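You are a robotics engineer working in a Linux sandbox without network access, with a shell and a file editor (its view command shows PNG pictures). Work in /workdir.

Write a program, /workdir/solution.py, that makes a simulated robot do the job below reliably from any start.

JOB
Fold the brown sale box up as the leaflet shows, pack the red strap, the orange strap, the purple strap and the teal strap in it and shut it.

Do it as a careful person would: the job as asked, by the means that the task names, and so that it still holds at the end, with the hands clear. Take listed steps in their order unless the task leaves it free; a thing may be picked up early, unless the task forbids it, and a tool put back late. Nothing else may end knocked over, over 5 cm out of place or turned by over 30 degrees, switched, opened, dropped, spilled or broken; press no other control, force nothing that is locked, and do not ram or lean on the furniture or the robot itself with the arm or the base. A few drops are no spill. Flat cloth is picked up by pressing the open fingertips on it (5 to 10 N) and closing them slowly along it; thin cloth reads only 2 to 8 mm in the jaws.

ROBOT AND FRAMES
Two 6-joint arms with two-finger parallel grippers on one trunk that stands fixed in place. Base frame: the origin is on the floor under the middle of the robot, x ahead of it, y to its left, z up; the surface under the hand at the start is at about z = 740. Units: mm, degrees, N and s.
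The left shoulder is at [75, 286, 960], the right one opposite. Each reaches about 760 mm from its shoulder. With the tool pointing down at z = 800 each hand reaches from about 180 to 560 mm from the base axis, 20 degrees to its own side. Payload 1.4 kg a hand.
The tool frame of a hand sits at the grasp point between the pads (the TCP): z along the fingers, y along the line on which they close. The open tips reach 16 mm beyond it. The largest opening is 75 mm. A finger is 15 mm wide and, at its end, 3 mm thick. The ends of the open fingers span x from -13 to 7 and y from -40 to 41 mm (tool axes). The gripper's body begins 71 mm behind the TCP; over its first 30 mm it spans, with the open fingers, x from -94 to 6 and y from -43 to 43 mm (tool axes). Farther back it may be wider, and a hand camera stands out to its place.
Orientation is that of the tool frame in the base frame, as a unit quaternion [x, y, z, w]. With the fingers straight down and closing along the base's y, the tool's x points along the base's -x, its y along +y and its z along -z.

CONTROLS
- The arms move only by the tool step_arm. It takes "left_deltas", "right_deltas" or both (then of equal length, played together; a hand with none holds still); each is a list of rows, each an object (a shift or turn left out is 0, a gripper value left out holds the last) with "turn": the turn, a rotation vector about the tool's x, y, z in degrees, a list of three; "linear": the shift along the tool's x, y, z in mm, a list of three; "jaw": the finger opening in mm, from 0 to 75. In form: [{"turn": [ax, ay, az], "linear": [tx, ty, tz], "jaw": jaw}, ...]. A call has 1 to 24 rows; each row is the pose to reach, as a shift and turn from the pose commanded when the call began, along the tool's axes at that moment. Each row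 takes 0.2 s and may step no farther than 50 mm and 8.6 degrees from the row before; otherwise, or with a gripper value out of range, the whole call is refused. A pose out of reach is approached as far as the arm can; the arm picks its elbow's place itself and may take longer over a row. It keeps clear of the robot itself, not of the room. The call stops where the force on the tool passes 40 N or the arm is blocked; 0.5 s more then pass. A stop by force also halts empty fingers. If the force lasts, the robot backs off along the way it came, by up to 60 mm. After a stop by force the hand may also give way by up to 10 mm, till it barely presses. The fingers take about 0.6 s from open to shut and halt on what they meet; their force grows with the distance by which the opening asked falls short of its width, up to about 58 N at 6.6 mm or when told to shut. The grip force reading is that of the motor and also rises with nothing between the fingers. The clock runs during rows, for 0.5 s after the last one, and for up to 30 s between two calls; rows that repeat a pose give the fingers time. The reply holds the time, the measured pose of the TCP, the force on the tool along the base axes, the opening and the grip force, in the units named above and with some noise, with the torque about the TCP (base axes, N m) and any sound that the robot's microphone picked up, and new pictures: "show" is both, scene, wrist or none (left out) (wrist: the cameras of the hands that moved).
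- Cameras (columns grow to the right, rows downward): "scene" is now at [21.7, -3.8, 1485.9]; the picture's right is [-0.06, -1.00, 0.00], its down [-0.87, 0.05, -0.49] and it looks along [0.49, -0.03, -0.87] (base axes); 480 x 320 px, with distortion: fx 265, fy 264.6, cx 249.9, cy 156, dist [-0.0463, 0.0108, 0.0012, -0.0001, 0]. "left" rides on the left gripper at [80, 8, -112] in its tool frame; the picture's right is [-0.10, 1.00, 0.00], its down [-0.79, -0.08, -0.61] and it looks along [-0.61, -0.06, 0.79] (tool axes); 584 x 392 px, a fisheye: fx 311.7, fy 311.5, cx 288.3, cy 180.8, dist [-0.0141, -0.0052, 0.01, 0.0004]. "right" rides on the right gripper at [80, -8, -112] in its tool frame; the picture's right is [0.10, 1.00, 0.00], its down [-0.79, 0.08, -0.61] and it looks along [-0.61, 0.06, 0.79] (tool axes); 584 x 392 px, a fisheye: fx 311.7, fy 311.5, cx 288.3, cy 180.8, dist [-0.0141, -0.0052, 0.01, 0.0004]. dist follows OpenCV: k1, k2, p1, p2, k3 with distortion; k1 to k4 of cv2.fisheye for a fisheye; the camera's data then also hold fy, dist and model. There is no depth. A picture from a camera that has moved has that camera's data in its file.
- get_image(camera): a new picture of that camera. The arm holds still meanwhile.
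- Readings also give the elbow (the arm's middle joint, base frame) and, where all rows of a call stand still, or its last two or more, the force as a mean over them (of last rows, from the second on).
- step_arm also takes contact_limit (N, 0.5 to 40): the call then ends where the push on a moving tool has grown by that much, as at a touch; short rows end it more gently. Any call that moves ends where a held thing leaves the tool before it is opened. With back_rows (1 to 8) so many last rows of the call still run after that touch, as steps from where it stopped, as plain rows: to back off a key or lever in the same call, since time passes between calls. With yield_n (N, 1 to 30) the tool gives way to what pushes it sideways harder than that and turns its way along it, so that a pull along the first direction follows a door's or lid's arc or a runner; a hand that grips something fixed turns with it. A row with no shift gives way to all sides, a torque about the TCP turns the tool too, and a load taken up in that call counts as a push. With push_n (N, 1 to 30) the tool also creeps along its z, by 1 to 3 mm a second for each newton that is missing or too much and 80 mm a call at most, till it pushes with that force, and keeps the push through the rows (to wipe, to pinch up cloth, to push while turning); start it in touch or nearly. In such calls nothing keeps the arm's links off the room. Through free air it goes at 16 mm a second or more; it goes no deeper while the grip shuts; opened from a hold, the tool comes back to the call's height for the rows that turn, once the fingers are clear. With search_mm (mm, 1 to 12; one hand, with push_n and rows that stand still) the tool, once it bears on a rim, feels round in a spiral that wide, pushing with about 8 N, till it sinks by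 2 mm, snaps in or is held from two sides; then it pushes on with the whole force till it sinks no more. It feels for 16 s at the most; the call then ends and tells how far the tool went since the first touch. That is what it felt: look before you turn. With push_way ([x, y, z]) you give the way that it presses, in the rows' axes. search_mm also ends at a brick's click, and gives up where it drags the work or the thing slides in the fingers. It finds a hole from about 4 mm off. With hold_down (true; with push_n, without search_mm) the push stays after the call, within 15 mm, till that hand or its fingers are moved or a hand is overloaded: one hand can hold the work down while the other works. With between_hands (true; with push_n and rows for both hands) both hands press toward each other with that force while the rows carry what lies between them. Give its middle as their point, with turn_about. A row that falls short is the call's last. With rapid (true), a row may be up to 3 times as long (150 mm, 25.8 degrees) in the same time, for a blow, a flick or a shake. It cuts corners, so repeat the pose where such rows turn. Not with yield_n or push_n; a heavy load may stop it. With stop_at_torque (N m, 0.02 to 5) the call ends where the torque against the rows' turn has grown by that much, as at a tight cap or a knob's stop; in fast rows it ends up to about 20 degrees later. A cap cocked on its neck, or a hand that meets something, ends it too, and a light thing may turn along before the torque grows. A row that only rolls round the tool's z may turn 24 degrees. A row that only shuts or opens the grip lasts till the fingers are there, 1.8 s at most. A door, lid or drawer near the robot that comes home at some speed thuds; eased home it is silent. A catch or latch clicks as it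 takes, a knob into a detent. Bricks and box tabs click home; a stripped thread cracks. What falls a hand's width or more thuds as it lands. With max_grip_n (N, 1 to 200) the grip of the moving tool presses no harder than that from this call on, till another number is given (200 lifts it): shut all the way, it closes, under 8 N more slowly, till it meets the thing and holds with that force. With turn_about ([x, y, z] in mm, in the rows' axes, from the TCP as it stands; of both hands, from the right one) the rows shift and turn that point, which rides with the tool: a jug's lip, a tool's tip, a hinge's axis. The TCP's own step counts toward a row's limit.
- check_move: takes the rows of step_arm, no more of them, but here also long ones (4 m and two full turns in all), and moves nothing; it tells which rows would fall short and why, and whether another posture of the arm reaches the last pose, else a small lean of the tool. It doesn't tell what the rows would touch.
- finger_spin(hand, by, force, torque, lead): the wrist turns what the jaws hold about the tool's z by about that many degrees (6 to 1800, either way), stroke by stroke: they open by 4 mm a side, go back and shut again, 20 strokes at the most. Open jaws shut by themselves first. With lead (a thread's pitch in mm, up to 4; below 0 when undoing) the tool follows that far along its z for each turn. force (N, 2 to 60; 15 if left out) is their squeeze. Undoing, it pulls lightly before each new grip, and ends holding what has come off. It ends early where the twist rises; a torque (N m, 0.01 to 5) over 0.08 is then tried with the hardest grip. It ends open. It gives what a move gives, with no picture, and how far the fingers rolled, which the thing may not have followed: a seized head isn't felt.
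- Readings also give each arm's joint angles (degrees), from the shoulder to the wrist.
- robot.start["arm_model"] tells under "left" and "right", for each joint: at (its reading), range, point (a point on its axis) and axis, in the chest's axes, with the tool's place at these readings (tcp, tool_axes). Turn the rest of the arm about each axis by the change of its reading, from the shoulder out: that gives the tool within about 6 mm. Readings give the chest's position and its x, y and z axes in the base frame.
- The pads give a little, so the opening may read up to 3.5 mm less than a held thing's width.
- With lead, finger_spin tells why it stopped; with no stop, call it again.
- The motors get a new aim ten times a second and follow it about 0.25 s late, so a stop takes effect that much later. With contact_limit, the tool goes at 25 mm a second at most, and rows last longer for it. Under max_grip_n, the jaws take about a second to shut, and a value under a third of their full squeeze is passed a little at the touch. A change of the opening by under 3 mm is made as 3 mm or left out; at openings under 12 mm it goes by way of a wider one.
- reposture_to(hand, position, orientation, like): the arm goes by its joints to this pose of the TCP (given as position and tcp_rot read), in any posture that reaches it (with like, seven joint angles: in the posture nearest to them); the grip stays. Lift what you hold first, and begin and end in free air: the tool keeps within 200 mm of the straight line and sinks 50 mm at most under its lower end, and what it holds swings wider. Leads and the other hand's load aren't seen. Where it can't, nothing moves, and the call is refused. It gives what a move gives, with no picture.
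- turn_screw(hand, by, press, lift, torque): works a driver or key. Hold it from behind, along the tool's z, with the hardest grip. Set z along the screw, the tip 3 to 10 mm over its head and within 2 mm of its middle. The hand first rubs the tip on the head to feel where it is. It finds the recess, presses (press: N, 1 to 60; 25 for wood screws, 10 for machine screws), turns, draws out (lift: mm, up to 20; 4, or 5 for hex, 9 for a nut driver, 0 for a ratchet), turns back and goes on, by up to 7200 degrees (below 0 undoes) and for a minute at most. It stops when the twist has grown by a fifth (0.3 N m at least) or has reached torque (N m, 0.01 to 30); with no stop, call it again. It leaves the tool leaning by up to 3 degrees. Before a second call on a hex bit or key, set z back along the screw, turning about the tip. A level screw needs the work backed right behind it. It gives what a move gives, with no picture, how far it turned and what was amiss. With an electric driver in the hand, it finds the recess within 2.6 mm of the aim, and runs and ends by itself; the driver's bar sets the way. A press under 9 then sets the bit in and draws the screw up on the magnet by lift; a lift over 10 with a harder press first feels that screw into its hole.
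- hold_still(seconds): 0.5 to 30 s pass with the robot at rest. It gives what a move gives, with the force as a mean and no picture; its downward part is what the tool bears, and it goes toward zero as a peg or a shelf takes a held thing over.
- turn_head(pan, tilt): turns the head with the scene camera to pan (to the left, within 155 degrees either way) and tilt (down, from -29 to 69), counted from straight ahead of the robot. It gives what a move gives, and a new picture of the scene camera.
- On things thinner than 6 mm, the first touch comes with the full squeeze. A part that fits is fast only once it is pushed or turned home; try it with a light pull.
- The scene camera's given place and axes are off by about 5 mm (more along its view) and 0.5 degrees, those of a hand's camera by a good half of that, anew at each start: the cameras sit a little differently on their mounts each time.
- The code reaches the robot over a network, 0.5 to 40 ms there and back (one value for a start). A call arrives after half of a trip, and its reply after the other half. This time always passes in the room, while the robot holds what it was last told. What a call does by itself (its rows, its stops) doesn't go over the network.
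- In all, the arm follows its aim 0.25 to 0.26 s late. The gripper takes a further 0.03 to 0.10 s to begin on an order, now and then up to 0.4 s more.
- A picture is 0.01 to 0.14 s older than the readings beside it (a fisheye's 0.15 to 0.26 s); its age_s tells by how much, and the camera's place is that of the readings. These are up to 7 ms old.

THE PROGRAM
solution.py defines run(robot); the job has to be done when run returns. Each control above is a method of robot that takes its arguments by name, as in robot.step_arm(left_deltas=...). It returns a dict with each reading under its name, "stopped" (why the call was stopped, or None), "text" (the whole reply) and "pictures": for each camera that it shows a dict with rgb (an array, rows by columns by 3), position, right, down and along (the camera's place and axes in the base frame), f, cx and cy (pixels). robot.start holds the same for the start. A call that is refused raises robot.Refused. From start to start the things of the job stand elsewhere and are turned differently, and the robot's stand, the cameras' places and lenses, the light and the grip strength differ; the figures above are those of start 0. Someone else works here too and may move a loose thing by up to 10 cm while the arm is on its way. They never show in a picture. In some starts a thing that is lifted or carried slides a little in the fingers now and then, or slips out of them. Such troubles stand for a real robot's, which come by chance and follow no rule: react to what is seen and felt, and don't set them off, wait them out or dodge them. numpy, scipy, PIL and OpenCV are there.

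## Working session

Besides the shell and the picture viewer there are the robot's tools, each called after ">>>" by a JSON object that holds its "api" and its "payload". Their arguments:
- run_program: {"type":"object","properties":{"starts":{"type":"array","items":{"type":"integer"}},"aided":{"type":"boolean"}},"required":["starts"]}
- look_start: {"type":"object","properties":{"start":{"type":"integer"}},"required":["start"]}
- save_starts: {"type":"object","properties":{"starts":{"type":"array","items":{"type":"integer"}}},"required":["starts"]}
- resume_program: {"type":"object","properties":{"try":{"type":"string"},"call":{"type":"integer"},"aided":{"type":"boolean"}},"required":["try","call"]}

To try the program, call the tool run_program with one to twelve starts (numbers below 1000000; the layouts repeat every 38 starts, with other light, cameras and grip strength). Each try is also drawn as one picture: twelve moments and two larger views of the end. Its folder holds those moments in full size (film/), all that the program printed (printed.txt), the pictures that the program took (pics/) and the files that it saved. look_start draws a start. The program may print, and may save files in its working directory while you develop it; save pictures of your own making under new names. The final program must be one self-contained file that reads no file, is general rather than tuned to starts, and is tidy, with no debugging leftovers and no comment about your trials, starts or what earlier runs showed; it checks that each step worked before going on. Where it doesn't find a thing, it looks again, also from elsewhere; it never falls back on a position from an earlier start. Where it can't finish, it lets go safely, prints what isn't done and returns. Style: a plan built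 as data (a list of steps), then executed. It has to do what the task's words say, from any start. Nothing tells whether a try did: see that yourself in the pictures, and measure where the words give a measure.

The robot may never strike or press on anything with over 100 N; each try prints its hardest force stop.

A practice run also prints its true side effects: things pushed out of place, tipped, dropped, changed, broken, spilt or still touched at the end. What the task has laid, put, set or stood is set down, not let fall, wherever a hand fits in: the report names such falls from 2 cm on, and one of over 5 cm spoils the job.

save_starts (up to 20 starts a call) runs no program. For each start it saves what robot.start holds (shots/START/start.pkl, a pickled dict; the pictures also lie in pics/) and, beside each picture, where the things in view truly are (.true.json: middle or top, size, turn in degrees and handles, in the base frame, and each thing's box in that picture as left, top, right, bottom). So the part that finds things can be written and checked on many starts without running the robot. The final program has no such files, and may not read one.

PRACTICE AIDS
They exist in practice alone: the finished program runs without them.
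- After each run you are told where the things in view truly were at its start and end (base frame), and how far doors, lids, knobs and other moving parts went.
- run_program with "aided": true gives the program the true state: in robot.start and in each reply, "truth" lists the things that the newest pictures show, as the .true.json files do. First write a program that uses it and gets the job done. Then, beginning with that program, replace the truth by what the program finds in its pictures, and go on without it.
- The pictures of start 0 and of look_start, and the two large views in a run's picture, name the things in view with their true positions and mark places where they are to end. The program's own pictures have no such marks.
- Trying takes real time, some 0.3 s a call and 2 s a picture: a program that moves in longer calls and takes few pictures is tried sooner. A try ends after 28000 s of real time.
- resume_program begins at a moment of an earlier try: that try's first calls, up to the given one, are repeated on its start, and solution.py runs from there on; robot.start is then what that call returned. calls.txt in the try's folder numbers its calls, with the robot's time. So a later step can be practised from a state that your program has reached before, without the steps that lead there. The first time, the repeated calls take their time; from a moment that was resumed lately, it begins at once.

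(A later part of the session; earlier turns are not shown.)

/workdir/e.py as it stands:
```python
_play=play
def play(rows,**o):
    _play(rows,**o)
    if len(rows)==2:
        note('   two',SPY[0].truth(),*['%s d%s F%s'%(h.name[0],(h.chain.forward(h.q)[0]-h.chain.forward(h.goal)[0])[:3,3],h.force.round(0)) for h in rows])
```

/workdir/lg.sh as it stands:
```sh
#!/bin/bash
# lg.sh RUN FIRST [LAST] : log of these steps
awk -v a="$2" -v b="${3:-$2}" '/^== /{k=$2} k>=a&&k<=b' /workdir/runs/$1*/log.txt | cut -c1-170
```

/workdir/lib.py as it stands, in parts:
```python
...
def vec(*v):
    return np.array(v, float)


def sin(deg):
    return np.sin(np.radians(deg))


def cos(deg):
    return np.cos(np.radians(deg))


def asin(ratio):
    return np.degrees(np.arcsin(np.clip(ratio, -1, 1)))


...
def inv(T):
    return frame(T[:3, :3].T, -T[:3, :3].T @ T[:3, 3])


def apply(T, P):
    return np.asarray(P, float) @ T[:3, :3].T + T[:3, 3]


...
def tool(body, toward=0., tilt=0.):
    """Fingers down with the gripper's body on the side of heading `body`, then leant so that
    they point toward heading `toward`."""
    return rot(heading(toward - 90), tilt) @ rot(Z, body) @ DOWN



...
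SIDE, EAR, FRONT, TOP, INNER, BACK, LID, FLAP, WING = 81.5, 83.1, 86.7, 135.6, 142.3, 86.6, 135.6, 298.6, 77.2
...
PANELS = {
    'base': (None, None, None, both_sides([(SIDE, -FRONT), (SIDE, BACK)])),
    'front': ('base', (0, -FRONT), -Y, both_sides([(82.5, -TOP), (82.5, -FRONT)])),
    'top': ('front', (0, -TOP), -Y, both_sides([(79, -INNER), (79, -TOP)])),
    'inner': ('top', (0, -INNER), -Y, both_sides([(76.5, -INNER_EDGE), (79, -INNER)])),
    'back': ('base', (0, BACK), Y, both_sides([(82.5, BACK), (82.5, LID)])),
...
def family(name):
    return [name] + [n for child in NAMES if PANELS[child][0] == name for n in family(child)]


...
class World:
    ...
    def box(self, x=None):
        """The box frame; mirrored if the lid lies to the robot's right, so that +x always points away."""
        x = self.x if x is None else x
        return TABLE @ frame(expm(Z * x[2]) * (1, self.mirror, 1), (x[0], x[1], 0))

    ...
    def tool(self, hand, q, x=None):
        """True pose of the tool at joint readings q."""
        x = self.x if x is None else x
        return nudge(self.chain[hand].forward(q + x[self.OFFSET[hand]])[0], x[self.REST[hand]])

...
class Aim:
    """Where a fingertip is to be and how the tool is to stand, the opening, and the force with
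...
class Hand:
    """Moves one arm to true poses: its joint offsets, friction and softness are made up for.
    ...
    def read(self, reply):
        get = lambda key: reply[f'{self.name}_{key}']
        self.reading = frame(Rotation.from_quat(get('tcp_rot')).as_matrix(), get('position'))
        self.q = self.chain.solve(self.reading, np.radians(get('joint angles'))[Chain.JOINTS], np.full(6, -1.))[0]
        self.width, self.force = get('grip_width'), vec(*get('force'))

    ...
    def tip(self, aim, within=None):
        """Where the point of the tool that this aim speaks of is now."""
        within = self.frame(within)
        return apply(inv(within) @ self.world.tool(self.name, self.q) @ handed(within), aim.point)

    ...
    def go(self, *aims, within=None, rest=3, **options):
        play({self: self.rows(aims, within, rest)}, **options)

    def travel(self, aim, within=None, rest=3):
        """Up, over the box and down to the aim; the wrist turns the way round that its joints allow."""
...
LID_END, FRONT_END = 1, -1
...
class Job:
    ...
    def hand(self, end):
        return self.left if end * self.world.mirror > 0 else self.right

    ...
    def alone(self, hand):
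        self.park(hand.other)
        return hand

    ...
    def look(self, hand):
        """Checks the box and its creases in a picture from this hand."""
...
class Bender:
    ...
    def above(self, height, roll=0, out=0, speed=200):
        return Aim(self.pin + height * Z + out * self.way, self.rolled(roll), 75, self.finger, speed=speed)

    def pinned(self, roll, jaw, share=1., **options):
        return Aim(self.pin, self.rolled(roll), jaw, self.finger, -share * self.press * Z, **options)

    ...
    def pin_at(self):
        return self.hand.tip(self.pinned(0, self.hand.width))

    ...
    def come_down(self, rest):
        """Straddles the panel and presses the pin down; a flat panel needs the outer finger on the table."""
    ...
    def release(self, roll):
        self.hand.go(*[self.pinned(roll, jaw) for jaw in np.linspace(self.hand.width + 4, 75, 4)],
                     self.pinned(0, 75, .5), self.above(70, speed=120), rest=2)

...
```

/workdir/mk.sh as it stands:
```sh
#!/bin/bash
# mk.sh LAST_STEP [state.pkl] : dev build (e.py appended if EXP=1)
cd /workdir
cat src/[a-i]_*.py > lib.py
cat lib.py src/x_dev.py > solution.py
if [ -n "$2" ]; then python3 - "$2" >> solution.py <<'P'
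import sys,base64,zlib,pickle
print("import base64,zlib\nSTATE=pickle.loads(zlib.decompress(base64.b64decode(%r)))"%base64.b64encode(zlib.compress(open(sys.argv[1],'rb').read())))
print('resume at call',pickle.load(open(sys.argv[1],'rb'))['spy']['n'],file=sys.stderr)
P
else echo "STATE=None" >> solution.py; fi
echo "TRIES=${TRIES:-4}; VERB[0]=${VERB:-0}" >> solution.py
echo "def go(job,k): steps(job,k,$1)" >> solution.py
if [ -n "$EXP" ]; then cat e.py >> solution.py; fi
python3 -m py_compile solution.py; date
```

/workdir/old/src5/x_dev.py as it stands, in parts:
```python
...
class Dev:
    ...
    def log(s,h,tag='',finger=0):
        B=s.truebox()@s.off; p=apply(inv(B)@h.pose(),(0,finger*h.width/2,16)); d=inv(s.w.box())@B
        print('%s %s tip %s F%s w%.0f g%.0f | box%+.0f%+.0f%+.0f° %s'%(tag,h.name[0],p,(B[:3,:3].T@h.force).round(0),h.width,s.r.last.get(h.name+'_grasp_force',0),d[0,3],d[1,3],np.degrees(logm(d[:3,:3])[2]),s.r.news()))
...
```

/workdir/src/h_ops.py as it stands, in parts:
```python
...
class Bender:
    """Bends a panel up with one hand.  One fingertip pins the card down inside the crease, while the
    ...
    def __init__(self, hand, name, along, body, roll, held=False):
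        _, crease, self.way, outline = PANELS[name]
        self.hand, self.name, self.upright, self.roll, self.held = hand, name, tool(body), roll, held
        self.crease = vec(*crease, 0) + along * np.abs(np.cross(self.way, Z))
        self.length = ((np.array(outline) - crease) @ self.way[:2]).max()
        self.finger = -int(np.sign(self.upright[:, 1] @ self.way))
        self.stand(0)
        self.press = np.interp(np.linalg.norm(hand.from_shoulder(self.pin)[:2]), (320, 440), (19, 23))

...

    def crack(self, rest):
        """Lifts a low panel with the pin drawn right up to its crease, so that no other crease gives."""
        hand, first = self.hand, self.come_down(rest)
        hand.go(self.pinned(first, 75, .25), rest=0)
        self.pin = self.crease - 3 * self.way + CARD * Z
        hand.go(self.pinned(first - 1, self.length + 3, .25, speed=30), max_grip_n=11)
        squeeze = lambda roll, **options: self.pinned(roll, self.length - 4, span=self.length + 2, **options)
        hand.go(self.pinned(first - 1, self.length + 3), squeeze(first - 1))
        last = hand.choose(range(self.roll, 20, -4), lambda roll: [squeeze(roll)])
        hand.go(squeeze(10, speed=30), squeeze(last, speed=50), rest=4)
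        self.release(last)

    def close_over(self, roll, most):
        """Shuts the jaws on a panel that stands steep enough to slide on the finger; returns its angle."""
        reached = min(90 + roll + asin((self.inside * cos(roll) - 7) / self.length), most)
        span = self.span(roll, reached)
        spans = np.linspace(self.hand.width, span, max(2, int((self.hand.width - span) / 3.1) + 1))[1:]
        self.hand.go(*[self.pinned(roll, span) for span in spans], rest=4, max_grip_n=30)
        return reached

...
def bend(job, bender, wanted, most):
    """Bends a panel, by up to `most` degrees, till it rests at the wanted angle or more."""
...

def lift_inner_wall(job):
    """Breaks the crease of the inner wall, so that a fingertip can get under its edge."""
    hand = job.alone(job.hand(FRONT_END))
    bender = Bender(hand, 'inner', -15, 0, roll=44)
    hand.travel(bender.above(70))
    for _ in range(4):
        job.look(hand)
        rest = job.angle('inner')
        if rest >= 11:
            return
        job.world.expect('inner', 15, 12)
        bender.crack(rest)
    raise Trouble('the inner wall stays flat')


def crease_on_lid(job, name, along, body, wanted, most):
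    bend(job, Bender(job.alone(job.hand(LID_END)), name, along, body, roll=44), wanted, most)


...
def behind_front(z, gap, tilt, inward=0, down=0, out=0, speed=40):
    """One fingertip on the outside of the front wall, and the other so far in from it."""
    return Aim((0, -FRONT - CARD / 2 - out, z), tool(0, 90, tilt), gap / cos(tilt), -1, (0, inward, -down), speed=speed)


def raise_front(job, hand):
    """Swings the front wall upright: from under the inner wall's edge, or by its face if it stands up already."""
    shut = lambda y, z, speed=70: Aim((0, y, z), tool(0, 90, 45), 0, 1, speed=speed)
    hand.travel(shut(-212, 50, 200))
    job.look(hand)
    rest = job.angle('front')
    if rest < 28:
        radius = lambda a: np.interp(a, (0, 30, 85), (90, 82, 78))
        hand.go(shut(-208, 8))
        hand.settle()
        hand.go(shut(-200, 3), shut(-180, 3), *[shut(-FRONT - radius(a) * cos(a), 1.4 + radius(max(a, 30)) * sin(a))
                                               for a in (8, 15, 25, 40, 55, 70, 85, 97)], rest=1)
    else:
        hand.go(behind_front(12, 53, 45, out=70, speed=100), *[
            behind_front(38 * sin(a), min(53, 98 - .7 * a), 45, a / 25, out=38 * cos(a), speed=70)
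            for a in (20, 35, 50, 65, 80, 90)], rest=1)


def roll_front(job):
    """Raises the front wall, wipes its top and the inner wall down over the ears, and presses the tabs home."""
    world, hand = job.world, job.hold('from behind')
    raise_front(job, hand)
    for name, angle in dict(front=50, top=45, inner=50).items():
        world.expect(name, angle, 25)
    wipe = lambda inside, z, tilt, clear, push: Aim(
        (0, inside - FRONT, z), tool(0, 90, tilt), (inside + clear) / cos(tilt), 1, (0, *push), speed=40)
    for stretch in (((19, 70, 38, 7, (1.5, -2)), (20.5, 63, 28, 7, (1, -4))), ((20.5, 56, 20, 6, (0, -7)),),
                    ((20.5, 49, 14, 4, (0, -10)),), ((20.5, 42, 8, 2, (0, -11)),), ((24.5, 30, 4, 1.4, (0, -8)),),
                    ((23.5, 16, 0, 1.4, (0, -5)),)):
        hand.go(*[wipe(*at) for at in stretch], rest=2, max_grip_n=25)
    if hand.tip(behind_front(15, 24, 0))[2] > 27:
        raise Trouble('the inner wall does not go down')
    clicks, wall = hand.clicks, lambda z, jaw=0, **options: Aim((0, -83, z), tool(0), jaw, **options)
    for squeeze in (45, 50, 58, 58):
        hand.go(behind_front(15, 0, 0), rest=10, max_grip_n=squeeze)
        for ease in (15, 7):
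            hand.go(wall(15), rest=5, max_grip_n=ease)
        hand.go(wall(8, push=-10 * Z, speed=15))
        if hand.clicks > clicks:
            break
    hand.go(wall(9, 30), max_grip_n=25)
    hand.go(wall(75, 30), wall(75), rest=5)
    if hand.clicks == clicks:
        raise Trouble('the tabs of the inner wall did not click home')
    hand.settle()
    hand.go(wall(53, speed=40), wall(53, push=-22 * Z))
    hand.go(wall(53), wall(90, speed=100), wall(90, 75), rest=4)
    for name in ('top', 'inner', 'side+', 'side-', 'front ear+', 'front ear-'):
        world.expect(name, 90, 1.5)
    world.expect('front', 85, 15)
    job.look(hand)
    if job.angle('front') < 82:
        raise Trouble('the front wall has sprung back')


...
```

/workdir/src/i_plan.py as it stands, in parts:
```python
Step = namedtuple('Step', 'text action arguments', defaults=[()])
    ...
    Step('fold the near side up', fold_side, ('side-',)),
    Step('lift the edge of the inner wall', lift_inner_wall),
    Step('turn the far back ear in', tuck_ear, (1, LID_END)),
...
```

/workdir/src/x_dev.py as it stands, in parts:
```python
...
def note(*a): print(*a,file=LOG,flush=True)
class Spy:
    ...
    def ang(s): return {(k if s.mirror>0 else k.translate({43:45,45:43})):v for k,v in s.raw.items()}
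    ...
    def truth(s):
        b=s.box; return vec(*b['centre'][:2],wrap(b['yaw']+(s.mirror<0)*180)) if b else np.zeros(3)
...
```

```bash
cd /workdir && python3 - <<'P'
s=open('src/h_ops.py').read()
a=s.index('    def crack(self'); b=s.index('    def close_over')
s=s[:a]+s[b:]
a=s.index('def lift_inner_wall'); b=s.index('def crease_on_lid')
s=s[:a]+'''def crease_top(job):
    """Bends the top of the front wall, so that it gives first later on and a fingertip gets under the inner wall."""
    bend(job, Bender(job.alone(job.hand(FRONT_END)), 'top', -25, 0, roll=44), 20, 80)


'''+s[b:]
s=s.replace('''        _, crease, self.way, outline = PANELS[name]
''','''        _, crease, self.way, _ = PANELS[name]
''').replace('''((np.array(outline) - crease) @ self.way[:2]).max()''','''max((vec(*corner) - crease) @ self.way[:2] for part in family(name) for corner in PANELS[part][3])''')
a=s.index('    wipe = lambda inside'); b=s.index("    if hand.tip(behind_front(15, 24, 0))")
s=s[:a]+'''    wipe = lambda inside, z, tilt, clear, push: Aim(
        (0, inside - FRONT, z), tool(0, 90, tilt), (inside + clear) / cos(tilt), 1, (0, *push), speed=40)
    for stretch in (((20, 74, 45, 12, (2.5, -2)), (25, 69, 44, 9, (2, -3))), ((29, 63, 38, 7, (1.3, -4)),),
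                    ((31, 55, 30, 5, (0, -5)),), ((32, 46, 21, 3, (0, -6)),), ((33, 36, 12, 1.4, (0, -6)),),
                    ((32, 25, 5, 1.4, (0, -5)),), ((25, 16, 0, 1.4, (0, -4)),)):
        hand.go(*[wipe(*at) for at in stretch], rest=2, max_grip_n=25)
'''+s[b:]
open('src/h_ops.py','w').write(s)
s=open('src/i_plan.py').read()
s=s.replace("Step('lift the edge of the inner wall', lift_inner_wall)","Step('crease the top of the front wall', crease_top)")
open('src/i_plan.py','w').write(s)
P
TRIES=1 VERB=0 ./mk.sh 12 runs/095_start1/s05.pkl
```

```text
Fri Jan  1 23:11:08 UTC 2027resume at call 196
```

>>> {"api": "resume_program", "payload": {"try": "095_start1", "call": 196, "aided": true}}

```text
start 1: the program ran to its end; ended at 674 s after 105 calls; force stops 0; side effects: sale box lid is still touched; picture: runs/096_start1/film.png
truly, at the start (base frame, mm): brown sale box middle [390.0, -96.0, 741.0], turned 1.0 degrees; red strap middle [642.0, 340.0, 750.0], turned 92.0 degrees; brown sale box inside top [390.0, -94.0, 743.0], turned 1.0 degrees; orange strap middle [520.0, 357.0, 750.0], turned -107.0 degrees; purple strap middle [430.0, -369.0, 750.0], turned 40.0 degrees; teal strap middle [517.0, -411.0, 750.0], turned 61.0 degrees; brown sale box left lid wing middle [289.0, 122.0, 741.0], turned to 0.0 degrees (shut 90.0, open 0.0); brown sale box lid middle [385.0, 121.0, 741.0], turned to 0.0 degrees (shut 90.0, open 0.0); brown sale box left back ear middle [282.0, 12.0, 741.0], turned to 0.0 degrees (shut 90.0, open 0.0); brown sale box back wall middle [387.0, 15.0, 741.0], turned to -0.0 degrees (shut 90.0, open 0.0); brown sale box left front ear middle [287.0, -211.0, 741.0], turned to -0.0 degrees (shut 90.0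, open 0.0); brown sale box front wall middle [393.0, -207.0, 741.0], turned to -0.0 degrees (shut 90.0, open 0.0); brown sale box wall top middle [394.0, -235.0, 741.0], turned to -0.0 degrees (shut 90.0, open 0.0); brown sale box inner wall middle [395.0, -263.0, 741.0], turned to 0.0 degrees (shut 90.0, open 0.0); brown sale box lid flap middle [382.0, 222.0, 741.0], turned to 0.0 degrees (shut 90.0, open 0.0); brown sale box left side middle [284.0, -99.0, 741.0], turned to -0.0 degrees (shut 90.0, open 0.0)
truly, at the end (base frame, mm): brown sale box middle [357.0, -94.0, 742.0], turned -11.0 degrees; brown sale box inside top [358.0, -92.0, 743.0], turned -11.0 degrees; purple strap middle [525.0, -319.0, 750.0], turned 48.0 degrees; teal strap middle [517.0, -411.0, 750.0], turned 61.0 degrees; brown sale box back wall middle [379.0, 15.0, 741.0], turned to -0.0 degrees (shut 90.0, open 0.0); brown sale box right front ear middle [422.0, -221.0, 765.0], turned to -7.1 degrees (shut 90.0, open 0.0); brown sale box lid middle [400.0, 119.0, 741.0], turned to 0.0 degrees (shut 90.0, open 0.0); brown sale box right back ear middle [430.0, -23.0, 769.0], turned to 89.3 degrees (shut 90.0, open 0.0); brown sale box left back ear middle [319.0, -3.0, 768.0], turned to 92.4 degrees (shut 90.0, open 0.0); brown sale box front wall middle [336.0, -203.0, 742.0], turned to 0.3 degrees (shut 90.0, open 0.0); brown sale box right lid wing middle [495.0, 104.0, 742.0], turned to 0.1 degrees (shut 90.0, open 0.0); brown sale box right side middle [440.0, -110.0, 766.0], turned to 83.5 degrees (shut 90.0, open 0.0); brown sale box inner wall middle [326.0, -253.0, 758.0], turned to 4.4 degrees (shut 90.0, open 0.0); brown sale box wall top middle [330.0, -230.0, 743.0], turned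 to 28.7 degrees (shut 90.0, open 0.0); brown sale box left lid wing middle [306.0, 141.0, 742.0], turned to 0.2 degrees (shut 90.0, open 0.0); brown sale box lid flap middle [420.0, 219.0, 742.0], turned to 0.0 degrees (shut 90.0, open 0.0)
truly, parts that move: brown sale box left lid wing turns from 90 (shut) to 0 (open) degrees: 0 at the start, 0 to 0.2 on the way, 0.2 at the end; brown sale box lid turns from 90 (shut) to 0 (open) degrees: 0 at the start, -0.2 to 0.1 on the way, 0 at the end; brown sale box left back ear turns from 90 (shut) to 0 (open) degrees: 0 at the start, -32.9 to 172 on the way, 92.4 at the end; brown sale box back wall turns from 90 (shut) to 0 (open) degrees: -0 at the start, -0 to 1.2 on the way, -0 at the end; brown sale box left front ear turns from 90 (shut) to 0 (open) degrees: -0 at the start, -32.5 to -0 on the way, -13.6 at the end; brown sale box front wall turns from 90 (shut) to 0 (open) degrees: -0 at the start, -1.5 to 0.3 on the way, 0.3 at the end; brown sale box wall top turns from 90 (shut) to 0 (open) degrees: -0 at the start, -0 to 77.8 on the way, 28.7 at the end; brown sale box inner wall turns from 90 (shut) to 0 (open) degrees: 0 at the start, -1.4 to 17.3 on the way, 4.4 at the end
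Trouble in "turn the far front ear in": the front ear+ does not stay in
FAILED 8 turn the far front ear in
```

```bash
cd /workdir && cat $(ls -d runs/*|tail -1)/log.txt | cut -c1-160 | grep -E '==|[SFTI][+-]? -?[0-9]|!!|Troub' | sed 's/box \[[^]]*\]//'
```

```text
== 5 crease the top of the front wall | call 196 t409 
  v1 r 0.97/0.91  err [ 8.4 -2.7  0.3] T -1(0)  
    214 r d[0.8 0.8 0.6] F[-3. -2. 22.] w57 g0 T 6
  v2 r 1.00/0.93  err [ 8.6 -3.   0.5] T 3(6)  
    221 r d[ 0.5 -4.6  0.7] F[-1. -2. 20.] w55 g0 T 14
  v3 r 1.00/0.92  err [ 7.7 -1.9  0.5] T 12(14)  
    233 r d[ 1.3 -4.6  0.8] F[-2. -3. 20.] w52 g0 box+0+8+0° T 20 I 3
    234 r d[ 1.4 -1.7  1. ] F[ 0.  1. -1.] w75 g0 box+0+8+0° T 17
  v4 r 0.97/0.91  err [ 8.1 -3.2  0.2] T 19(17)  
    244 r d[-0.5 -1.7 -1.2] F[-0. -1. 20.] w62 g2 T 28 I 9
    245 r d[0.3 3.  0.7] F[-2. -1. 21.] w46 g0 T 78 I 17
    246 r d[ 1.3 -0.5  1.4] F[-0.  1. -2.] w75 g0 T 38 I 5
  v5 r 0.99/0.93  err [ 8.1 -2.8  0.3] T 43(38) | off: I 0(5)
== 6 turn the far back ear in | call 247 t534 
  v6 r 0.91  err [ 9.2 -2.3  0.1]  | off: T 44(38) I 0(5)
  v7 l 0.91  err [10.3 -2.1  0.1]  | off: T 44(38) I 0(5)
    260 l d[-0.1 -0.6 -2.1] F[-0. -0. -2.] w54 g0 S+ 88 BE+ 89
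  v8 l 0.95/0.93  err [11.2 -1.   0.2] S+ 88(88) BE+ 88(89) | off: T 44(38) I 0(5)
== 7 turn the near back ear in | call 261 t566 
  v9 l 0.93  err [10.5 -0.7  0.2]  | off: T 44(38) I 0(5)
    265 l d[-4.6  5.4 -1.3] F[-3.  4.  1.] w65 g0 BE- 88 S+ 87 BE+ 111
    267 l d[-7.8 11.3 -6.3] F[-3.  4.  3.] w18 g8 BE- 172 S- 96
    268 l d[-0.   0.1 -0.3] F[-1. -0. -2.] w57 g0 BE- 93 S- 86
  v10 l 0.85/0.71  err [12.3  0.4  0.5] S- 83(86) BE- 91(93) | off: T 44(38) I 0(5)
== 8 turn the far front ear in | call 269 t586 
  v11 l 0.85  err [11.5 -0.3  0.2]  | off: T 44(38) I 0(5)
  v12 r 0.77  err [10.1 -2.  -0.4]  | off: T 44(38) I 0(5)
    280 r d[ 31.4 -13.    9.3] F[-0. -4.  0.] w66 g2 box-7+0-2° F -2 T 32 FE+ 1 S+ 92 tilt1
    282 r d[-1.  -0.1 -1.2] F[-4. -1.  1.] w15 g0 box-11-2-4° FE+ -8 S+ 80
  v13 r 0.21 FAIL  err [21.1  0.   3.6] S+ ?(80) FE+ ?(-8) | off: T 44(32)
  v14 r 0.73/0.75  err [ 9.3 -4.3 -0. ] S+ 81(80) FE+ ?(-8) | off: T 44(32)
  v15 r 0.77/0.80  err [ 9.4 -4.5 -0.1] FE+ -9(-8) | off: T 44(32)
    286 r d[ 34.6 -10.8  11. ] F[ 1. -4.  1.] w65 g2 box-5+0-1° T 28 FE+ 1 S+ 92 tilt1
    288 r d[-4.9  2.2 -0.8] F[ 1. -1.  4.] w6 g12 box-9-1-3° F 0 S+ 84
  v16 r 0.70/0.71  err [ 9.6 -4.2 -1. ] S+ 84(84) FE+ ?(-8) | off: T 44(29)
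  v17 r 0.71/0.77  err [ 9.8 -4.5 -1.1] FE+ -8(-8) | off: T 44(29)
    292 r d[32.3 -8.3 11. ] F[ 1. -3.  1.] w65 g1 box-7+1-3° FE+ 1 S+ 92 tilt1
    294 r d[-5.3  0.1 -1. ] F[-3. -1.  1.] w9 g2 box-11+1-4° S+ 77
    295 r d[ 2.   0.9 -0.6] F[ 0.  1. -2.] w51 g0 box-11+1-4° S+ 81
  v18 r 0.26 FAIL  err [20.8 -5.5  2.9] S+ ?(81) FE+ ?(-7) | off: T 44(29)
  v19 r 0.69/0.70  err [ 9.7 -5.2 -0.7] S+ 82(81) FE+ ?(-7) | off: T 44(29)
  v20 r 0.72/0.76  err [ 9.9 -5.3 -0.7] FE+ -8(-7) | off: T 43(29)
    298 r d[31.8 -8.2  7.6] F[ 2. -3.  0.] w65 g2 box-6+2-2° FE+ 1 S+ 92
    300 r d[-5.8  0.8 -0.3] F[-2. -1. -0.] w9 g0 box-9+1-3° S+ 84
Trouble in "turn the far front ear in": the front ear+ does not stay in
```

```bash
cd /workdir && python3 - <<'P'
s=open('src/h_ops.py').read()
s=s.replace("'top', -25, 0, roll=44), 20, 80)","'top', -25, 0, roll=40), 12, 56)")
s=s.replace("radius = lambda a: np.interp(a, (0, 30, 85), (90, 82, 78))","radius = lambda a: np.interp(a, (0, 30), (90, 84))")
a=s.index('    for stretch in (((20, 74'); b=s.index("        hand.go(*[wipe(*at)")
s=s[:a]+'''    for stretch in (((17, 81, 45, 14, (3.3, -2)), (25, 75, 45, 10, (3, -3.5))), ((30, 68, 40, 7, (2, -4.3)),),
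                    ((34, 59, 30, 5, (.8, -5)),), ((35, 50, 21, 3, (0, -5)),), ((34, 41, 13, 1.4, (0, -5)),),
                    ((32, 28, 6, 1.4, (0, -5)),), ((25, 16, 0, 1.4, (0, -4)),)):
'''+s[b:]
open('src/h_ops.py','w').write(s)
P
TRIES=1 VERB=0 ./mk.sh 12 runs/095_start1/s05.pkl
cat > sh.sh <<'E'
#!/bin/bash
# sh.sh [RUN] [FIRST LAST]: condensed log
d=$(ls -d /workdir/runs/${1:-}* | tail -1)
awk -v a="${2:-0}" -v b="${3:-${2:-99}}" '/^== /{k=$2} k>=a&&k<=b' $d/log.txt | grep -E '==|[SFTIBLEW][+-]? -?[0-9?]|!!|Troub|FAIL|strap' | sed 's/box \[[^]]*\]//; s/\[ */[/g; s/  */ /g; s/\. / /g; s/\.\]/]/g' | cut -c1-150
E
chmod +x sh.sh
```

```text
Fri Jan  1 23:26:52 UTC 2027resume at call 196
```

>>> {"api": "resume_program", "payload": {"try": "095_start1", "call": 196, "aided": true}}

```text
start 1: the program ran to its end; ended at 685 s after 122 calls; force stops 0; side effects: sale box is still touched; picture: runs/097_start1/film.png
truly, at the start (base frame, mm): brown sale box middle [390.0, -96.0, 741.0], turned 1.0 degrees; red strap middle [642.0, 340.0, 750.0], turned 92.0 degrees; brown sale box inside top [390.0, -94.0, 743.0], turned 1.0 degrees; orange strap middle [520.0, 357.0, 750.0], turned -107.0 degrees; purple strap middle [430.0, -369.0, 750.0], turned 40.0 degrees; teal strap middle [517.0, -411.0, 750.0], turned 61.0 degrees; brown sale box left lid wing middle [289.0, 122.0, 741.0], turned to 0.0 degrees (shut 90.0, open 0.0); brown sale box lid middle [385.0, 121.0, 741.0], turned to 0.0 degrees (shut 90.0, open 0.0); brown sale box left back ear middle [282.0, 12.0, 741.0], turned to 0.0 degrees (shut 90.0, open 0.0); brown sale box back wall middle [387.0, 15.0, 741.0], turned to -0.0 degrees (shut 90.0, open 0.0); brown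 sale box left front ear middle [287.0, -211.0, 741.0], turned to -0.0 degrees (shut 90.0, open 0.0); brown sale box front wall middle [393.0, -207.0, 741.0], turned to -0.0 degrees (shut 90.0, open 0.0); brown sale box wall top middle [394.0, -235.0, 741.0], turned to -0.0 degrees (shut 90.0, open 0.0); brown sale box inner wall middle [395.0, -263.0, 741.0], turned to 0.0 degrees (shut 90.0, open 0.0); brown sale box lid flap middle [382.0, 222.0, 741.0], turned to 0.0 degrees (shut 90.0, open 0.0); brown sale box left side middle [284.0, -99.0, 741.0], turned to -0.0 degrees (shut 90.0, open 0.0)
truly, at the end (base frame, mm): brown sale box middle [398.0, -103.0, 741.0], turned 1.0 degrees; brown sale box inside top [398.0, -101.0, 743.0], turned 1.0 degrees; purple strap middle [525.0, -319.0, 750.0], turned 48.0 degrees; teal strap middle [517.0, -411.0, 750.0], turned 61.0 degrees; brown sale box wall top middle [400.0, -187.0, 791.0], turned to 83.3 degrees (shut 90.0, open 0.0); brown sale box left back ear middle [341.0, -23.0, 767.0], turned to 92.7 degrees (shut 90.0, open 0.0); brown sale box right back ear middle [450.0, -18.0, 766.0], turned to 88.4 degrees (shut 90.0, open 0.0); brown sale box back wall middle [395.0, 8.0, 741.0], turned to 0.0 degrees (shut 90.0, open 0.0); brown sale box inner wall middle [400.0, -183.0, 767.0], turned to 95.8 degrees (shut 90.0, open 0.0); brown sale box front wall middle [400.0, -190.0, 766.0], turned to 89.5 degrees (shut 90.0, open 0.0); brown sale box left side middle [316.0, -105.0, 766.0], turned to 88.9 degrees (shut 90.0, open 0.0); brown sale box right side middle [479.0, -101.0, 766.0], turned to 90.3 degrees (shut 90.0, open 0.0); brown sale box left front ear middle [347.0, -188.0, 767.0], turned to 89.6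 degrees (shut 90.0, open 0.0); brown sale box right front ear middle [452.0, -185.0, 766.0], turned to 89.6 degrees (shut 90.0, open 0.0); brown sale box lid middle [392.0, 114.0, 741.0], turned to -0.0 degrees (shut 90.0, open 0.0); brown sale box left lid wing middle [296.0, 115.0, 742.0], turned to 0.2 degrees (shut 90.0, open 0.0)
truly, parts that move: brown sale box left lid wing turns from 90 (shut) to 0 (open) degrees: 0 at the start, 0 to 0.2 on the way, 0.2 at the end; brown sale box lid turns from 90 (shut) to 0 (open) degrees: 0 at the start, 0 to 0.7 on the way, -0 at the end; brown sale box left back ear turns from 90 (shut) to 0 (open) degrees: 0 at the start, -13.9 to 172 on the way, 92.7 at the end; brown sale box back wall turns from 90 (shut) to 0 (open) degrees: -0 at the start, -0.1 to 0.7 on the way, 0 at the end; brown sale box left front ear turns from 90 (shut) to 0 (open) degrees: -0 at the start, -13.7 to 165.7 on the way, 89.6 at the end; brown sale box front wall turns from 90 (shut) to 0 (open) degrees: -0 at the start, -0.1 to 90.5 on the way, 89.5 at the end; brown sale box wall top turns from 90 (shut) to 0 (open) degrees: -0 at the start, -0 to 97.8 on the way, 83.3 at the end; brown sale box inner wall turns from 90 (shut) to 0 (open) degrees: 0 at the start, -0.2 to 106.2 on the way, 95.8 at the end
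```

```bash
cd /workdir && ./sh.sh "" 5; ./sh.sh "" 8 12
```

```text
== 5 crease the top of the front wall | call 196 t409 
 v0 r 0.91/0.92 err [8.8 -3.4 0.1] FE- -15(-14) 
 v1 r 0.99/0.91 err [8.3 -3 0.3] T -1(0) 
 214 r d[1.1 -1.2 1.2] F[-2 -2 20] w55 g0 T 34 I 16
 215 r d[0.4 -1.1 -1 ] F[1 1 -2] w74 g0 T 11 I 1
 v2 r 0.99/0.89 err [7.6 -3.2 -0.2] T 11(11) 
 226 r d[0.4 -2.4 0.6] F[-3 -3 22] w60 g0 T 39 I 15
 227 r d[1.6 -1.2 0.4] F[1 1 -1] w75 g0 T 15 I 2
 v3 r 0.99/0.92 err [8 -2.5 -0.2] T 16(15) 
== 8 turn the far front ear in | call 250 t540 
 262 r d[-0.2 -2.9 -0.1] F[-2 -1 -0] w66 g0 T 13 FE+ 92
 263 r d[-0.6 -1.8 -1.5] F[-5 0 1] w66 g0 FE+ 45
 264 r d[-1.9 -1.7 -1.5] F[-3 -2 0] w15 g1 FE+ 164 S+ 91
 265 r d[0 -2 -1.6] F[-1 1 -1] w51 g0 FE+ 88 S+ 88
 v11 r 0.82/0.77 err [9.3 -3.3 -0.9] S+ 89(88) FE+ 93(88) 
== 9 turn the near front ear in | call 266 t579 
 270 r d[-2.6 -1.9 -0.4] F[-3 -3 1] w65 g0 FE- 92 S- 88 FE+ 99
 271 r d[-2.1 0.9 1.1] F[3 0 -3] w65 g0 FE- 45 S- 85 FE+ 88
 272 r d[-2.6 -0.1 -2.5] F[1 -0 -0] w16 g0 FE- 166 S- 91
 273 r d[-0.7 -0.7 1.4] F[1 1 -3] w51 g0 FE- 89 S- 85
 v13 r 0.84/0.83 err [9 -2.7 -0.7] S- 85(85) FE- 93(89) 
== 10 set the near side upright | call 274 t598 
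 277 r d[-4.4 0.4 -1 ] F[-3 -2 1] w0 g6 S- 91
 278 r d[-0.5 1.3 0.4] F[-0 -1 -1] w0 g6 S- 88
 v14 r 1.00/0.89 err [7.3 -1.3 -0.7] S- 89(88) 
== 11 set the far side upright | call 279 t611 
 281 r d[5.9 -1 -0.9] F[3 2 -1] w0 g6 S+ 92 tilt1
 v15 r 0.89/0.92 err [10 -2 -0.7] S+ 85(91) 
== 12 roll the front wall over the ears and lock it | call 283 t618 
 296 r d[-0.8 -4.9 -2.1] F[4 -2 -1] w0 g12 F 79 T 28 I 9 S+ 90
 297 r d[-2.2 2.4 -0.3] F[1 -3 6] w50 g0 F 90 T 38 I 12 FE+ 90
 298 r d[-2 2.3 0.3] F[4 -2 2] w50 g0 T 51
 299 r d[-1.6 0.1 -1.9] F[1 -2 3] w45 g1 T 70 I 14
 300 r d[-1.3 -0.9 -4.1] F[-1 -0 2] w41 g0 T 91
 301 r d[-1.6 -1.3 0.5] F[-3 -1 6] w36 g1 T 98 I 16 S- 90
 302 r d[-1 1 2.5] F[-3 -1 6] w33 g1 I 34
 303 r d[-0.6 1.9 2.3] F[-3 -1 4] w27 g1 I 55
 304 r d[-1.6 5.6 3.9] F[-2 2 0] w9 g42 T 74 I 106 S- 88
 307 r d[-0.9 0.9 9.8] F[-1 -1 17] w9 g41 T 75
 !! heard: click, click
 311 r d[-0.2 1.2 1.3] F[-1 -0 11] w9 g7 T 81 I 99
 316 r d[-2.7 -0.2 -0.5] F[-3 -1 24] w0 g16 T 83 I 96
 v18 r 0.64/0.78 err [5.7 -2.1 0.3] F 91(90) | off: T 90(83) I 90(96)
```

```bash
cd /workdir && grep -E '^ *(30[3-9]|31[0-7])\b' runs/097_start1/calls.txt | cut -c1-220; grep -n "pinch\|ease" runs/052_start1/solution.py | tail -8 | cut -c1-260
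```

```text
303 655.8 s step_arm
304 659.0 s step_arm
305 660.8 s step_arm
306 662.5 s step_arm
307 664.3 s step_arm
308 667.2 s step_arm
309 669.0 s step_arm
310 670.7 s step_arm
311 672.5 s step_arm
312 674.0 s step_arm
313 677.7 s step_arm
314 678.8 s step_arm
315 680.0 s step_arm
316 682.3 s step_arm
317 685.3 s step_arm
367:            _, crease, way, _ = PANELS[name]
370:            J[:, i] = moves * (np.cross(P - apply(T, (*crease, CARD / 2)), g) @ T[:3, :3] @ np.cross(way, Z))
653:def crease(D,h,name,c,n,L,R0,goal,want,**k):
699:    h.go(Aim((0,-83.3,18),tool(0),0,0),rest=4,max_grip_n=30); D.log(h,'pinch',1)
765:        h.go(Aim((0,-88.1,13),tool(0),0,-1,span=0),rest=5,max_grip_n=g); D.log(h,'pinch%d'%g,1)
774:        h.go(Aim((0,-88.1,16),tool(0),0,-1,span=0),rest=10,max_grip_n=g); rep('pinch%d'%g)
775:        h.go(Aim((0,-83,16),tool(0),0),rest=5,max_grip_n=15); rep('ease15')
776:        h.go(Aim((0,-83,16),tool(0),0),rest=5,max_grip_n=7); rep('ease7')
```

```bash
cd /workdir && python3 - <<'P'
s=open('src/h_ops.py').read()
s=s.replace("""    hand.go(wall(53, speed=40), wall(53, push=-22 * Z))
    hand.go(wall(53), wall(90, speed=100), wall(90, 75), rest=4)""","""    hand.go(wall(53, speed=40), wall(53, push=-25 * Z))
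    hand.go(wall(53), wall(90, speed=100), wall(90, 75), rest=4)""")
s=s.replace("Aim((0, -83, z), tool(0), jaw, **options)","Aim((0, -83 + 2.5 * (z > 50), z), tool(0), jaw, **options)")
open('src/h_ops.py','w').write(s)
P
TRIES=1 VERB=1 ./mk.sh 15 runs/097_start1/s12.pkl
```

```text
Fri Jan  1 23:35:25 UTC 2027resume at call 283
```

>>> {"api": "resume_program", "payload": {"try": "097_start1", "call": 283, "aided": true}}

```text
start 1: the program ran to its end; ended at 1021 s after 188 calls; force stops 0; side effects: none; picture: runs/098_start1/film.png
truly, at the start (base frame, mm): brown sale box middle [390.0, -96.0, 741.0], turned 1.0 degrees; red strap middle [642.0, 340.0, 750.0], turned 92.0 degrees; brown sale box inside top [390.0, -94.0, 743.0], turned 1.0 degrees; orange strap middle [520.0, 357.0, 750.0], turned -107.0 degrees; purple strap middle [430.0, -369.0, 750.0], turned 40.0 degrees; teal strap middle [517.0, -411.0, 750.0], turned 61.0 degrees; brown sale box left lid wing middle [289.0, 122.0, 741.0], turned to 0.0 degrees (shut 90.0, open 0.0); brown sale box lid middle [385.0, 121.0, 741.0], turned to 0.0 degrees (shut 90.0, open 0.0); brown sale box left back ear middle [282.0, 12.0, 741.0], turned to 0.0 degrees (shut 90.0, open 0.0); brown sale box back wall middle [387.0, 15.0, 741.0], turned to -0.0 degrees (shut 90.0, open 0.0); brown sale box left front ear middle [287.0, -211.0, 741.0], turned to -0.0 degrees (shut 90.0, open 0.0); brown sale box front wall middle [393.0, -207.0, 741.0], turned to -0.0 degrees (shut 90.0, open 0.0); brown sale box wall top middle [394.0, -235.0, 741.0], turned to -0.0 degrees (shut 90.0, open 0.0); brown sale box inner wall middle [395.0, -263.0, 741.0], turned to 0.0 degrees (shut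 90.0, open 0.0); brown sale box lid flap middle [382.0, 222.0, 741.0], turned to 0.0 degrees (shut 90.0, open 0.0); brown sale box left side middle [284.0, -99.0, 741.0], turned to -0.0 degrees (shut 90.0, open 0.0)
truly, at the end (base frame, mm): brown sale box middle [409.0, -111.0, 742.0], turned 0.0 degrees; red strap middle [529.0, 274.0, 750.0], turned 84.0 degrees; brown sale box inside top [409.0, -110.0, 743.0], turned 0.0 degrees; orange strap middle [520.0, 357.0, 750.0], turned -107.0 degrees; purple strap middle [525.0, -319.0, 750.0], turned 48.0 degrees; teal strap middle [517.0, -411.0, 750.0], turned 61.0 degrees; brown sale box right lid wing middle [505.0, 109.0, 742.0], turned to 0.5 degrees (shut 90.0, open 0.0); brown sale box lid middle [409.0, 106.0, 741.0], turned to 0.0 degrees (shut 90.0, open 0.0); brown sale box lid flap middle [409.0, 185.0, 761.0], turned to 97.2 degrees (shut 90.0, open 0.0); brown sale box right back ear middle [463.0, -27.0, 766.0], turned to 88.1 degrees (shut 90.0, open 0.0); brown sale box back wall middle [409.0, 0.0, 742.0], turned to -0.0 degrees (shut 90.0, open 0.0); brown sale box left lid wing middle [313.0, 109.0, 742.0], turned to 0.2 degrees (shut 90.0, open 0.0); brown sale box left back ear middle [355.0, -29.0, 766.0], turned to 92.3 degrees (shut 90.0, open 0.0); brown sale box right side middle [491.0, -111.0, 766.0], turned to 90.3 degrees (shut 90.0, open 0.0); leaflet middle [698.0, -51.0, 873.0], turned -91.0 degrees; brown sale box left side middle [328.0, -112.0, 766.0], turned to 89.6 degrees (shut 90.0, open 0.0)
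truly, parts that move: brown sale box left lid wing turns from 90 (shut) to 0 (open) degrees: 0 at the start, 0 to 0.2 on the way, 0.2 at the end; brown sale box lid turns from 90 (shut) to 0 (open) degrees: 0 at the start, 0 to 0.7 on the way, 0 at the end; brown sale box left back ear turns from 90 (shut) to 0 (open) degrees: 0 at the start, -13.9 to 172 on the way, 92.3 at the end; brown sale box back wall turns from 90 (shut) to 0 (open) degrees: -0 at the start, -0.1 to 0.7 on the way, -0 at the end; brown sale box left front ear turns from 90 (shut) to 0 (open) degrees: -0 at the start, -13.7 to 165.7 on the way, 89.6 at the end; brown sale box front wall turns from 90 (shut) to 0 (open) degrees: -0 at the start, -0.1 to 90.5 on the way, 89.4 at the end; brown sale box wall top turns from 90 (shut) to 0 (open) degrees: -0 at the start, -0 to 97.3 on the way, 93.9 at the end; brown sale box inner wall turns from 90 (shut) to 0 (open) degrees: 0 at the start, -0.2 to 106.1 on the way, 85.3 at the end
Trouble in "crease the far wing": the wing+ panel does not stay up
FAILED 14 crease the far wing
```

```bash
cd /workdir && ./lg.sh 098 12 | tail -22; ./sh.sh "" 13 16
```

```text
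    287 l d[-1.8  0.8 -0.7] F[-0.  0.  1.] w75 g0 
    289 l d[-3.7  5.6 -3.1] F[-2.  1. 22.] w75 g0 
  v1 r 0.80 box [ 402.1 -104.8    1.2] err [ 5.1 -2.8 -0.8]   
    292 r d[-2.   1.8  0. ] F[ 0. -0.  2.] w0 g12 
    295 r d[-0.6 -5.6 -1.7] F[ 4. -2. -0.] w0 g12 F 78 T 28 I 9
    296 r d[-2.7  3.5  1.2] F[ 1. -2.  6.] w50 g2 F 90 T 38 I 12 FE+ 90
    297 r d[-2.3  2.9  1.3] F[ 2. -2.  2.] w50 g1 T 50
    298 r d[-2.   1.8 -0.9] F[3. 0. 3.] w45 g1 T 69 I 14
    299 r d[-1.3 -0.1 -2.5] F[3. 1. 1.] w41 g1 T 90 S- 89
    300 r d[-1.9 -1.2  0.6] F[-3. -1.  5.] w36 g1 F 88 T 97 I 17
    301 r d[-0.9  0.5  1.7] F[-3. -1.  6.] w33 g1 I 37
    302 r d[-0.6  0.5  2.4] F[-3. -1.  5.] w26 g1 I 58
    303 r d[-0.4  4.8  4.1] F[4. 3. 3.] w9 g45 F 90 T 74 I 106
    304 r d[-0.7  1.7  4.1] F[-3. -1.  0.] w9 g19 T 76 I 105
    305 r d[-0.8  1.7  4.2] F[-3. -2. -1.] w9 g8 
   !! heard: click, click
    306 r d[-0.2  0.8  1.3] F[-1. -0. 13.] w9 g8 T 81 I 99
    307 r d[-0.9  1.3  1.6] F[ 1. -0. -1.] w30 g0 
    308 r d[-0.8  2.1  3.1] F[-0.  0. -2.] w0 g29 
    311 r d[-2.4 -1.6 -1.6] F[ 0.  1. 27.] w0 g29 T 94 I 85
    312 r d[0.8 0.3 0.3] F[ 0.  0. -2.] w74 g0 
  v2 r 0.63/0.76 box [ 404.1 -103.6    1.2] err [ 7.1 -0.6 -0.8] F 88(89)  
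== 13 crease the flap | call 313 t676 
 324 l d[0.6 -2.5 2 ] F[-3 2 23] w46 g0 FL 6
 v4 l 0.92/0.91 err [7.3 1.5 0.2] FL 5(6) 
 332 l d[-0.7 3.6 1.8] F[-3 3 21] w45 g0 FL 74
 333 l d[2.1 1.1 0.1] F[-2 0 -2] w75 g0 FL 36
 v5 l 0.92/0.93 err [8.5 -1.1 0.2] FL 32(36) 
 342 l d[1 2 -1] F[-2 1 22] w60 g2 FL 51
 343 l d[0.9 -0.2 1.3] F[-4 3 22] w18 g0 FL 147
 344 l d[0.8 -0.2 1.2] F[-3 2 23] w14 g0 FL 154
 345 l d[1.3 0.9 0.6] F[-1 1 -2] w75 g0 FL 83
 v6 l 0.84/0.90 err [7.4 0.9 -0 ] FL 83(83) 
 356 l d[1.9 1.9 1.4] F[2 -3 18] w30 g0 FL 151
 357 l d[1.6 5.7 -2.7] F[2 -1 14] w31 g1 FL 172
 358 l d[1.8 -0.6 -0.8] F[4 -1 -0] w75 g0 box+1-7+0° FL 97
 v7 l 0.86/0.88 err [8 0.3 0.1] FL 97(97) 
== 14 crease the far wing | call 359 t775 
 v9 l 0.94/0.93 err [9.7 1.8 -0.2] W+ 9(0) 
 379 l d[-0 -2.1 -1.1] F[2 0 22] w69 g11 W+ 2
 v10 l 0.93/0.91 err [9.5 1.4 -0.3] W+ 9(0) 
 v11 l 0.96/0.92 err [9.1 0.6 -0.4] W+ 9(1) 
 v12 l 0.94/0.92 err [8.9 1.3 -0.5] W+ 8(0) 
 v13 l 0.95/0.91 err [8.8 0.8 -0.8] W+ 10(1) 
 v14 l 0.93/0.88 err [9.6 1 0.2] W+ 9(0) 
 v15 l 0.94/0.89 err [9.3 0.3 0.1] W+ 9(1) 
 v16 l 0.93/0.93 err [8.8 0.8 -0 ] W+ 10(0) 
 v17 l 0.96/0.92 err [9.5 0.7 -0.2] W+ 10(2) 
Trouble in "crease the far wing": the wing+ panel does not stay up
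FAILED 14 crease the far wing
```

```bash
cd /workdir && ./lg.sh 098 13 | head -22;  ./lg.sh 098 14 | head -24
```

```text
== 13 crease the flap | call 313 t676 
  v3 l 0.89 box [ 405.3 -101.2    1.2] err [ 7.3  1.8 -0.8]   
    318 l d[-2.5  0.2 -0.1] F[-1.  0.  1.] w75 g0 
    322 l d[-0.6  2.8 -0.3] F[-0. -3. 25.] w74 g0 
    323 l d[-0.4  5.4 -0.2] F[ 0. -2. 25.] w68 g13 
    324 l d[ 0.6 -2.5  2. ] F[-3.  2. 23.] w46 g0 FL 6
    325 l d[ 1.3  0.4 -0.9] F[-1.  0. -2.] w75 g0 
  v4 l 0.92/0.91 box [405.3 -99.5   1.2] err [7.3 1.5 0.2] FL 5(6)  
    327 l d[-1.9  0.9 -1. ] F[ 0. -1.  2.] w75 g0 
    330 l d[ 1.3  3.1 -0.9] F[-1. -4. 25.] w74 g0 
    331 l d[ 1.7  5.6 -0.9] F[-1.  0. 23.] w68 g13 
    332 l d[-0.7  3.6  1.8] F[-3.  3. 21.] w45 g0 FL 74
    333 l d[2.1 1.1 0.1] F[-2.  0. -2.] w75 g0 FL 36
  v5 l 0.92/0.93 box [ 406.5 -102.1    1.2] err [ 8.5 -1.1  0.2] FL 32(36)  
    335 l d[-0.9  1.1 -2. ] F[0. 1. 1.] w75 g0 
    338 l d[-1.2  0.4 -1. ] F[-0. -0.  2.] w75 g0 
    341 l d[ 0.9  2.1 -0.8] F[ 1. -0. 24.] w74 g0 
    342 l d[ 1.  2. -1.] F[-2.  1. 22.] w60 g2 FL 51
    343 l d[ 0.9 -0.2  1.3] F[-4.  3. 22.] w18 g0 FL 147
    344 l d[ 0.8 -0.2  1.2] F[-3.  2. 23.] w14 g0 FL 154
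    345 l d[1.3 0.9 0.6] F[-1.  1. -2.] w75 g0 FL 83
  v6 l 0.84/0.90 box [405.4 -99.1   1. ] err [ 7.4  0.9 -0. ] FL 83(83)  
== 14 crease the far wing | call 359 t775 
  v8 l 0.96 box [ 405.6 -107.5    0.8] err [ 6.6 -0.5 -0.2]   
    362 l d[ 2.7 -0.7  0.4] F[-2.  0.  1.] w75 g0 
    366 l d[ 2.4 -1.  -0.1] F[-8.  1. 25.] w74 g0 
    367 l d[ 7.9 -2.2 -1.1] F[ 2. -2. 21.] w65 g12 
    368 l d[-5.4  2.3 -2.7] F[ 0.  0. 24.] w48 g0 
    369 l d[ 1.5  2.  -1.7] F[-1. -0. -2.] w75 g0 
  v9 l 0.94/0.93 box [ 409.7 -106.2    0.8] err [ 9.7  1.8 -0.2] W+ 9(0)  
    371 l d[-2.1  1.1 -2.8] F[ 5. -3. -1.] w75 g0 
    375 l d[ 0.7 -1.9  2. ] F[-1.  0.  2.] w75 g0 
    378 l d[-1.6  0.1 -1.6] F[-0.  0. 26.] w75 g0 
    379 l d[-0.  -2.1 -1.1] F[ 2.  0. 22.] w69 g11 W+ 2
    380 l d[-4.4  4.1 -2.6] F[-1.  0. 24.] w44 g0 
    381 l d[3.6 3.9 1.6] F[-2.  0. -2.] w75 g0 
  v10 l 0.93/0.91 box [ 410.5 -106.6    0.7] err [ 9.5  1.4 -0.3] W+ 9(0)  
    383 l d[-1.1  0.6 -0.9] F[-1.  1.  1.] w75 g0 
    387 l d[-1.8  0.7 -2.7] F[ 1. -2.  0.] w75 g0 
    390 l d[-1.6 -1.8 -1.5] F[ 1.  1. 25.] w75 g0 
    391 l d[-0.9 -1.9 -1.1] F[ 1. -1. 22.] w70 g8 
    392 l d[-4.2  4.  -2.5] F[-1.  0. 23.] w44 g0 
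    393 l d[ 3.4  2.7 -0.7] F[ 0. -1. -2.] w75 g0 
  v11 l 0.96/0.92 box [ 411.1 -107.4    0.6] err [ 9.1  0.6 -0.4] W+ 9(1)  
    395 l d[-1.7  1.6 -0.1] F[-1. -0.  2.] w75 g0 
    399 l d[ 2.3 -1.9  1.6] F[0. 1. 1.] w75 g0 
```

```bash
cd /workdir && cat > e.py <<'E'
def go(job,k):
    S=job.robot; hand=job.alone(job.hand(LID_END))
    def rep(b,tag):
        w=hand.width; a=b.pinned(0,w); T=inv(job.world.box())@job.world.tool(hand.name,hand.q)
        pin=apply(T,(1.2,b.finger*w/2,16)); out=apply(T,(1.2,-b.finger*w/2,16)); G=job.world.box()[:3,:3].T@hand.force
        note('  %s w%.1f g%.1f pin %.1f z%.1f out %.1f z%.1f F%.0f,%.0f A%.1f box%s'%(tag,w,S.last[hand.name+'_grasp_force'],(pin-b.crease)@b.way,pin[2],(out-b.crease)@b.way,out[2],G@b.way,G[2],S.ang[b.name],S.truth()[:2]))
    Hand.go=_go
    for name,grip in (('wing+',11),('wing+',16),('wing-',11)):
        b=Bender(hand,name,225,-90,44); hand.travel(b.above(70)); job.look(hand)
        first=b.come_down(0); rep(b,'down')
        span=b.inside+b.length-2
        hand.go(b.pinned(first,b.length+3,span=span),max_grip_n=grip); rep(b,'grip')
        b.inside,b.pin[:2]=hand.width+1.5-b.length,b.pin_at()[:2]
        angle=lambda roll: roll+asin((2+b.inside*sin(roll))/b.length); w0=hand.width
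        for roll in (first+2,0,3,6,10,15):
            span=min(w0,b.span(roll,angle(roll))-2)
            hand.go(b.pinned(roll,span-5,span=span,speed=30),rest=1); rep(b,'r%d/%.0f'%(roll,span-5))
        b.release(15); rep(b,'rest')
E
EXP=1 ./mk.sh 15 runs/098_start1/s14.pkl
```

```text
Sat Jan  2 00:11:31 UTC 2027resume at call 359
```

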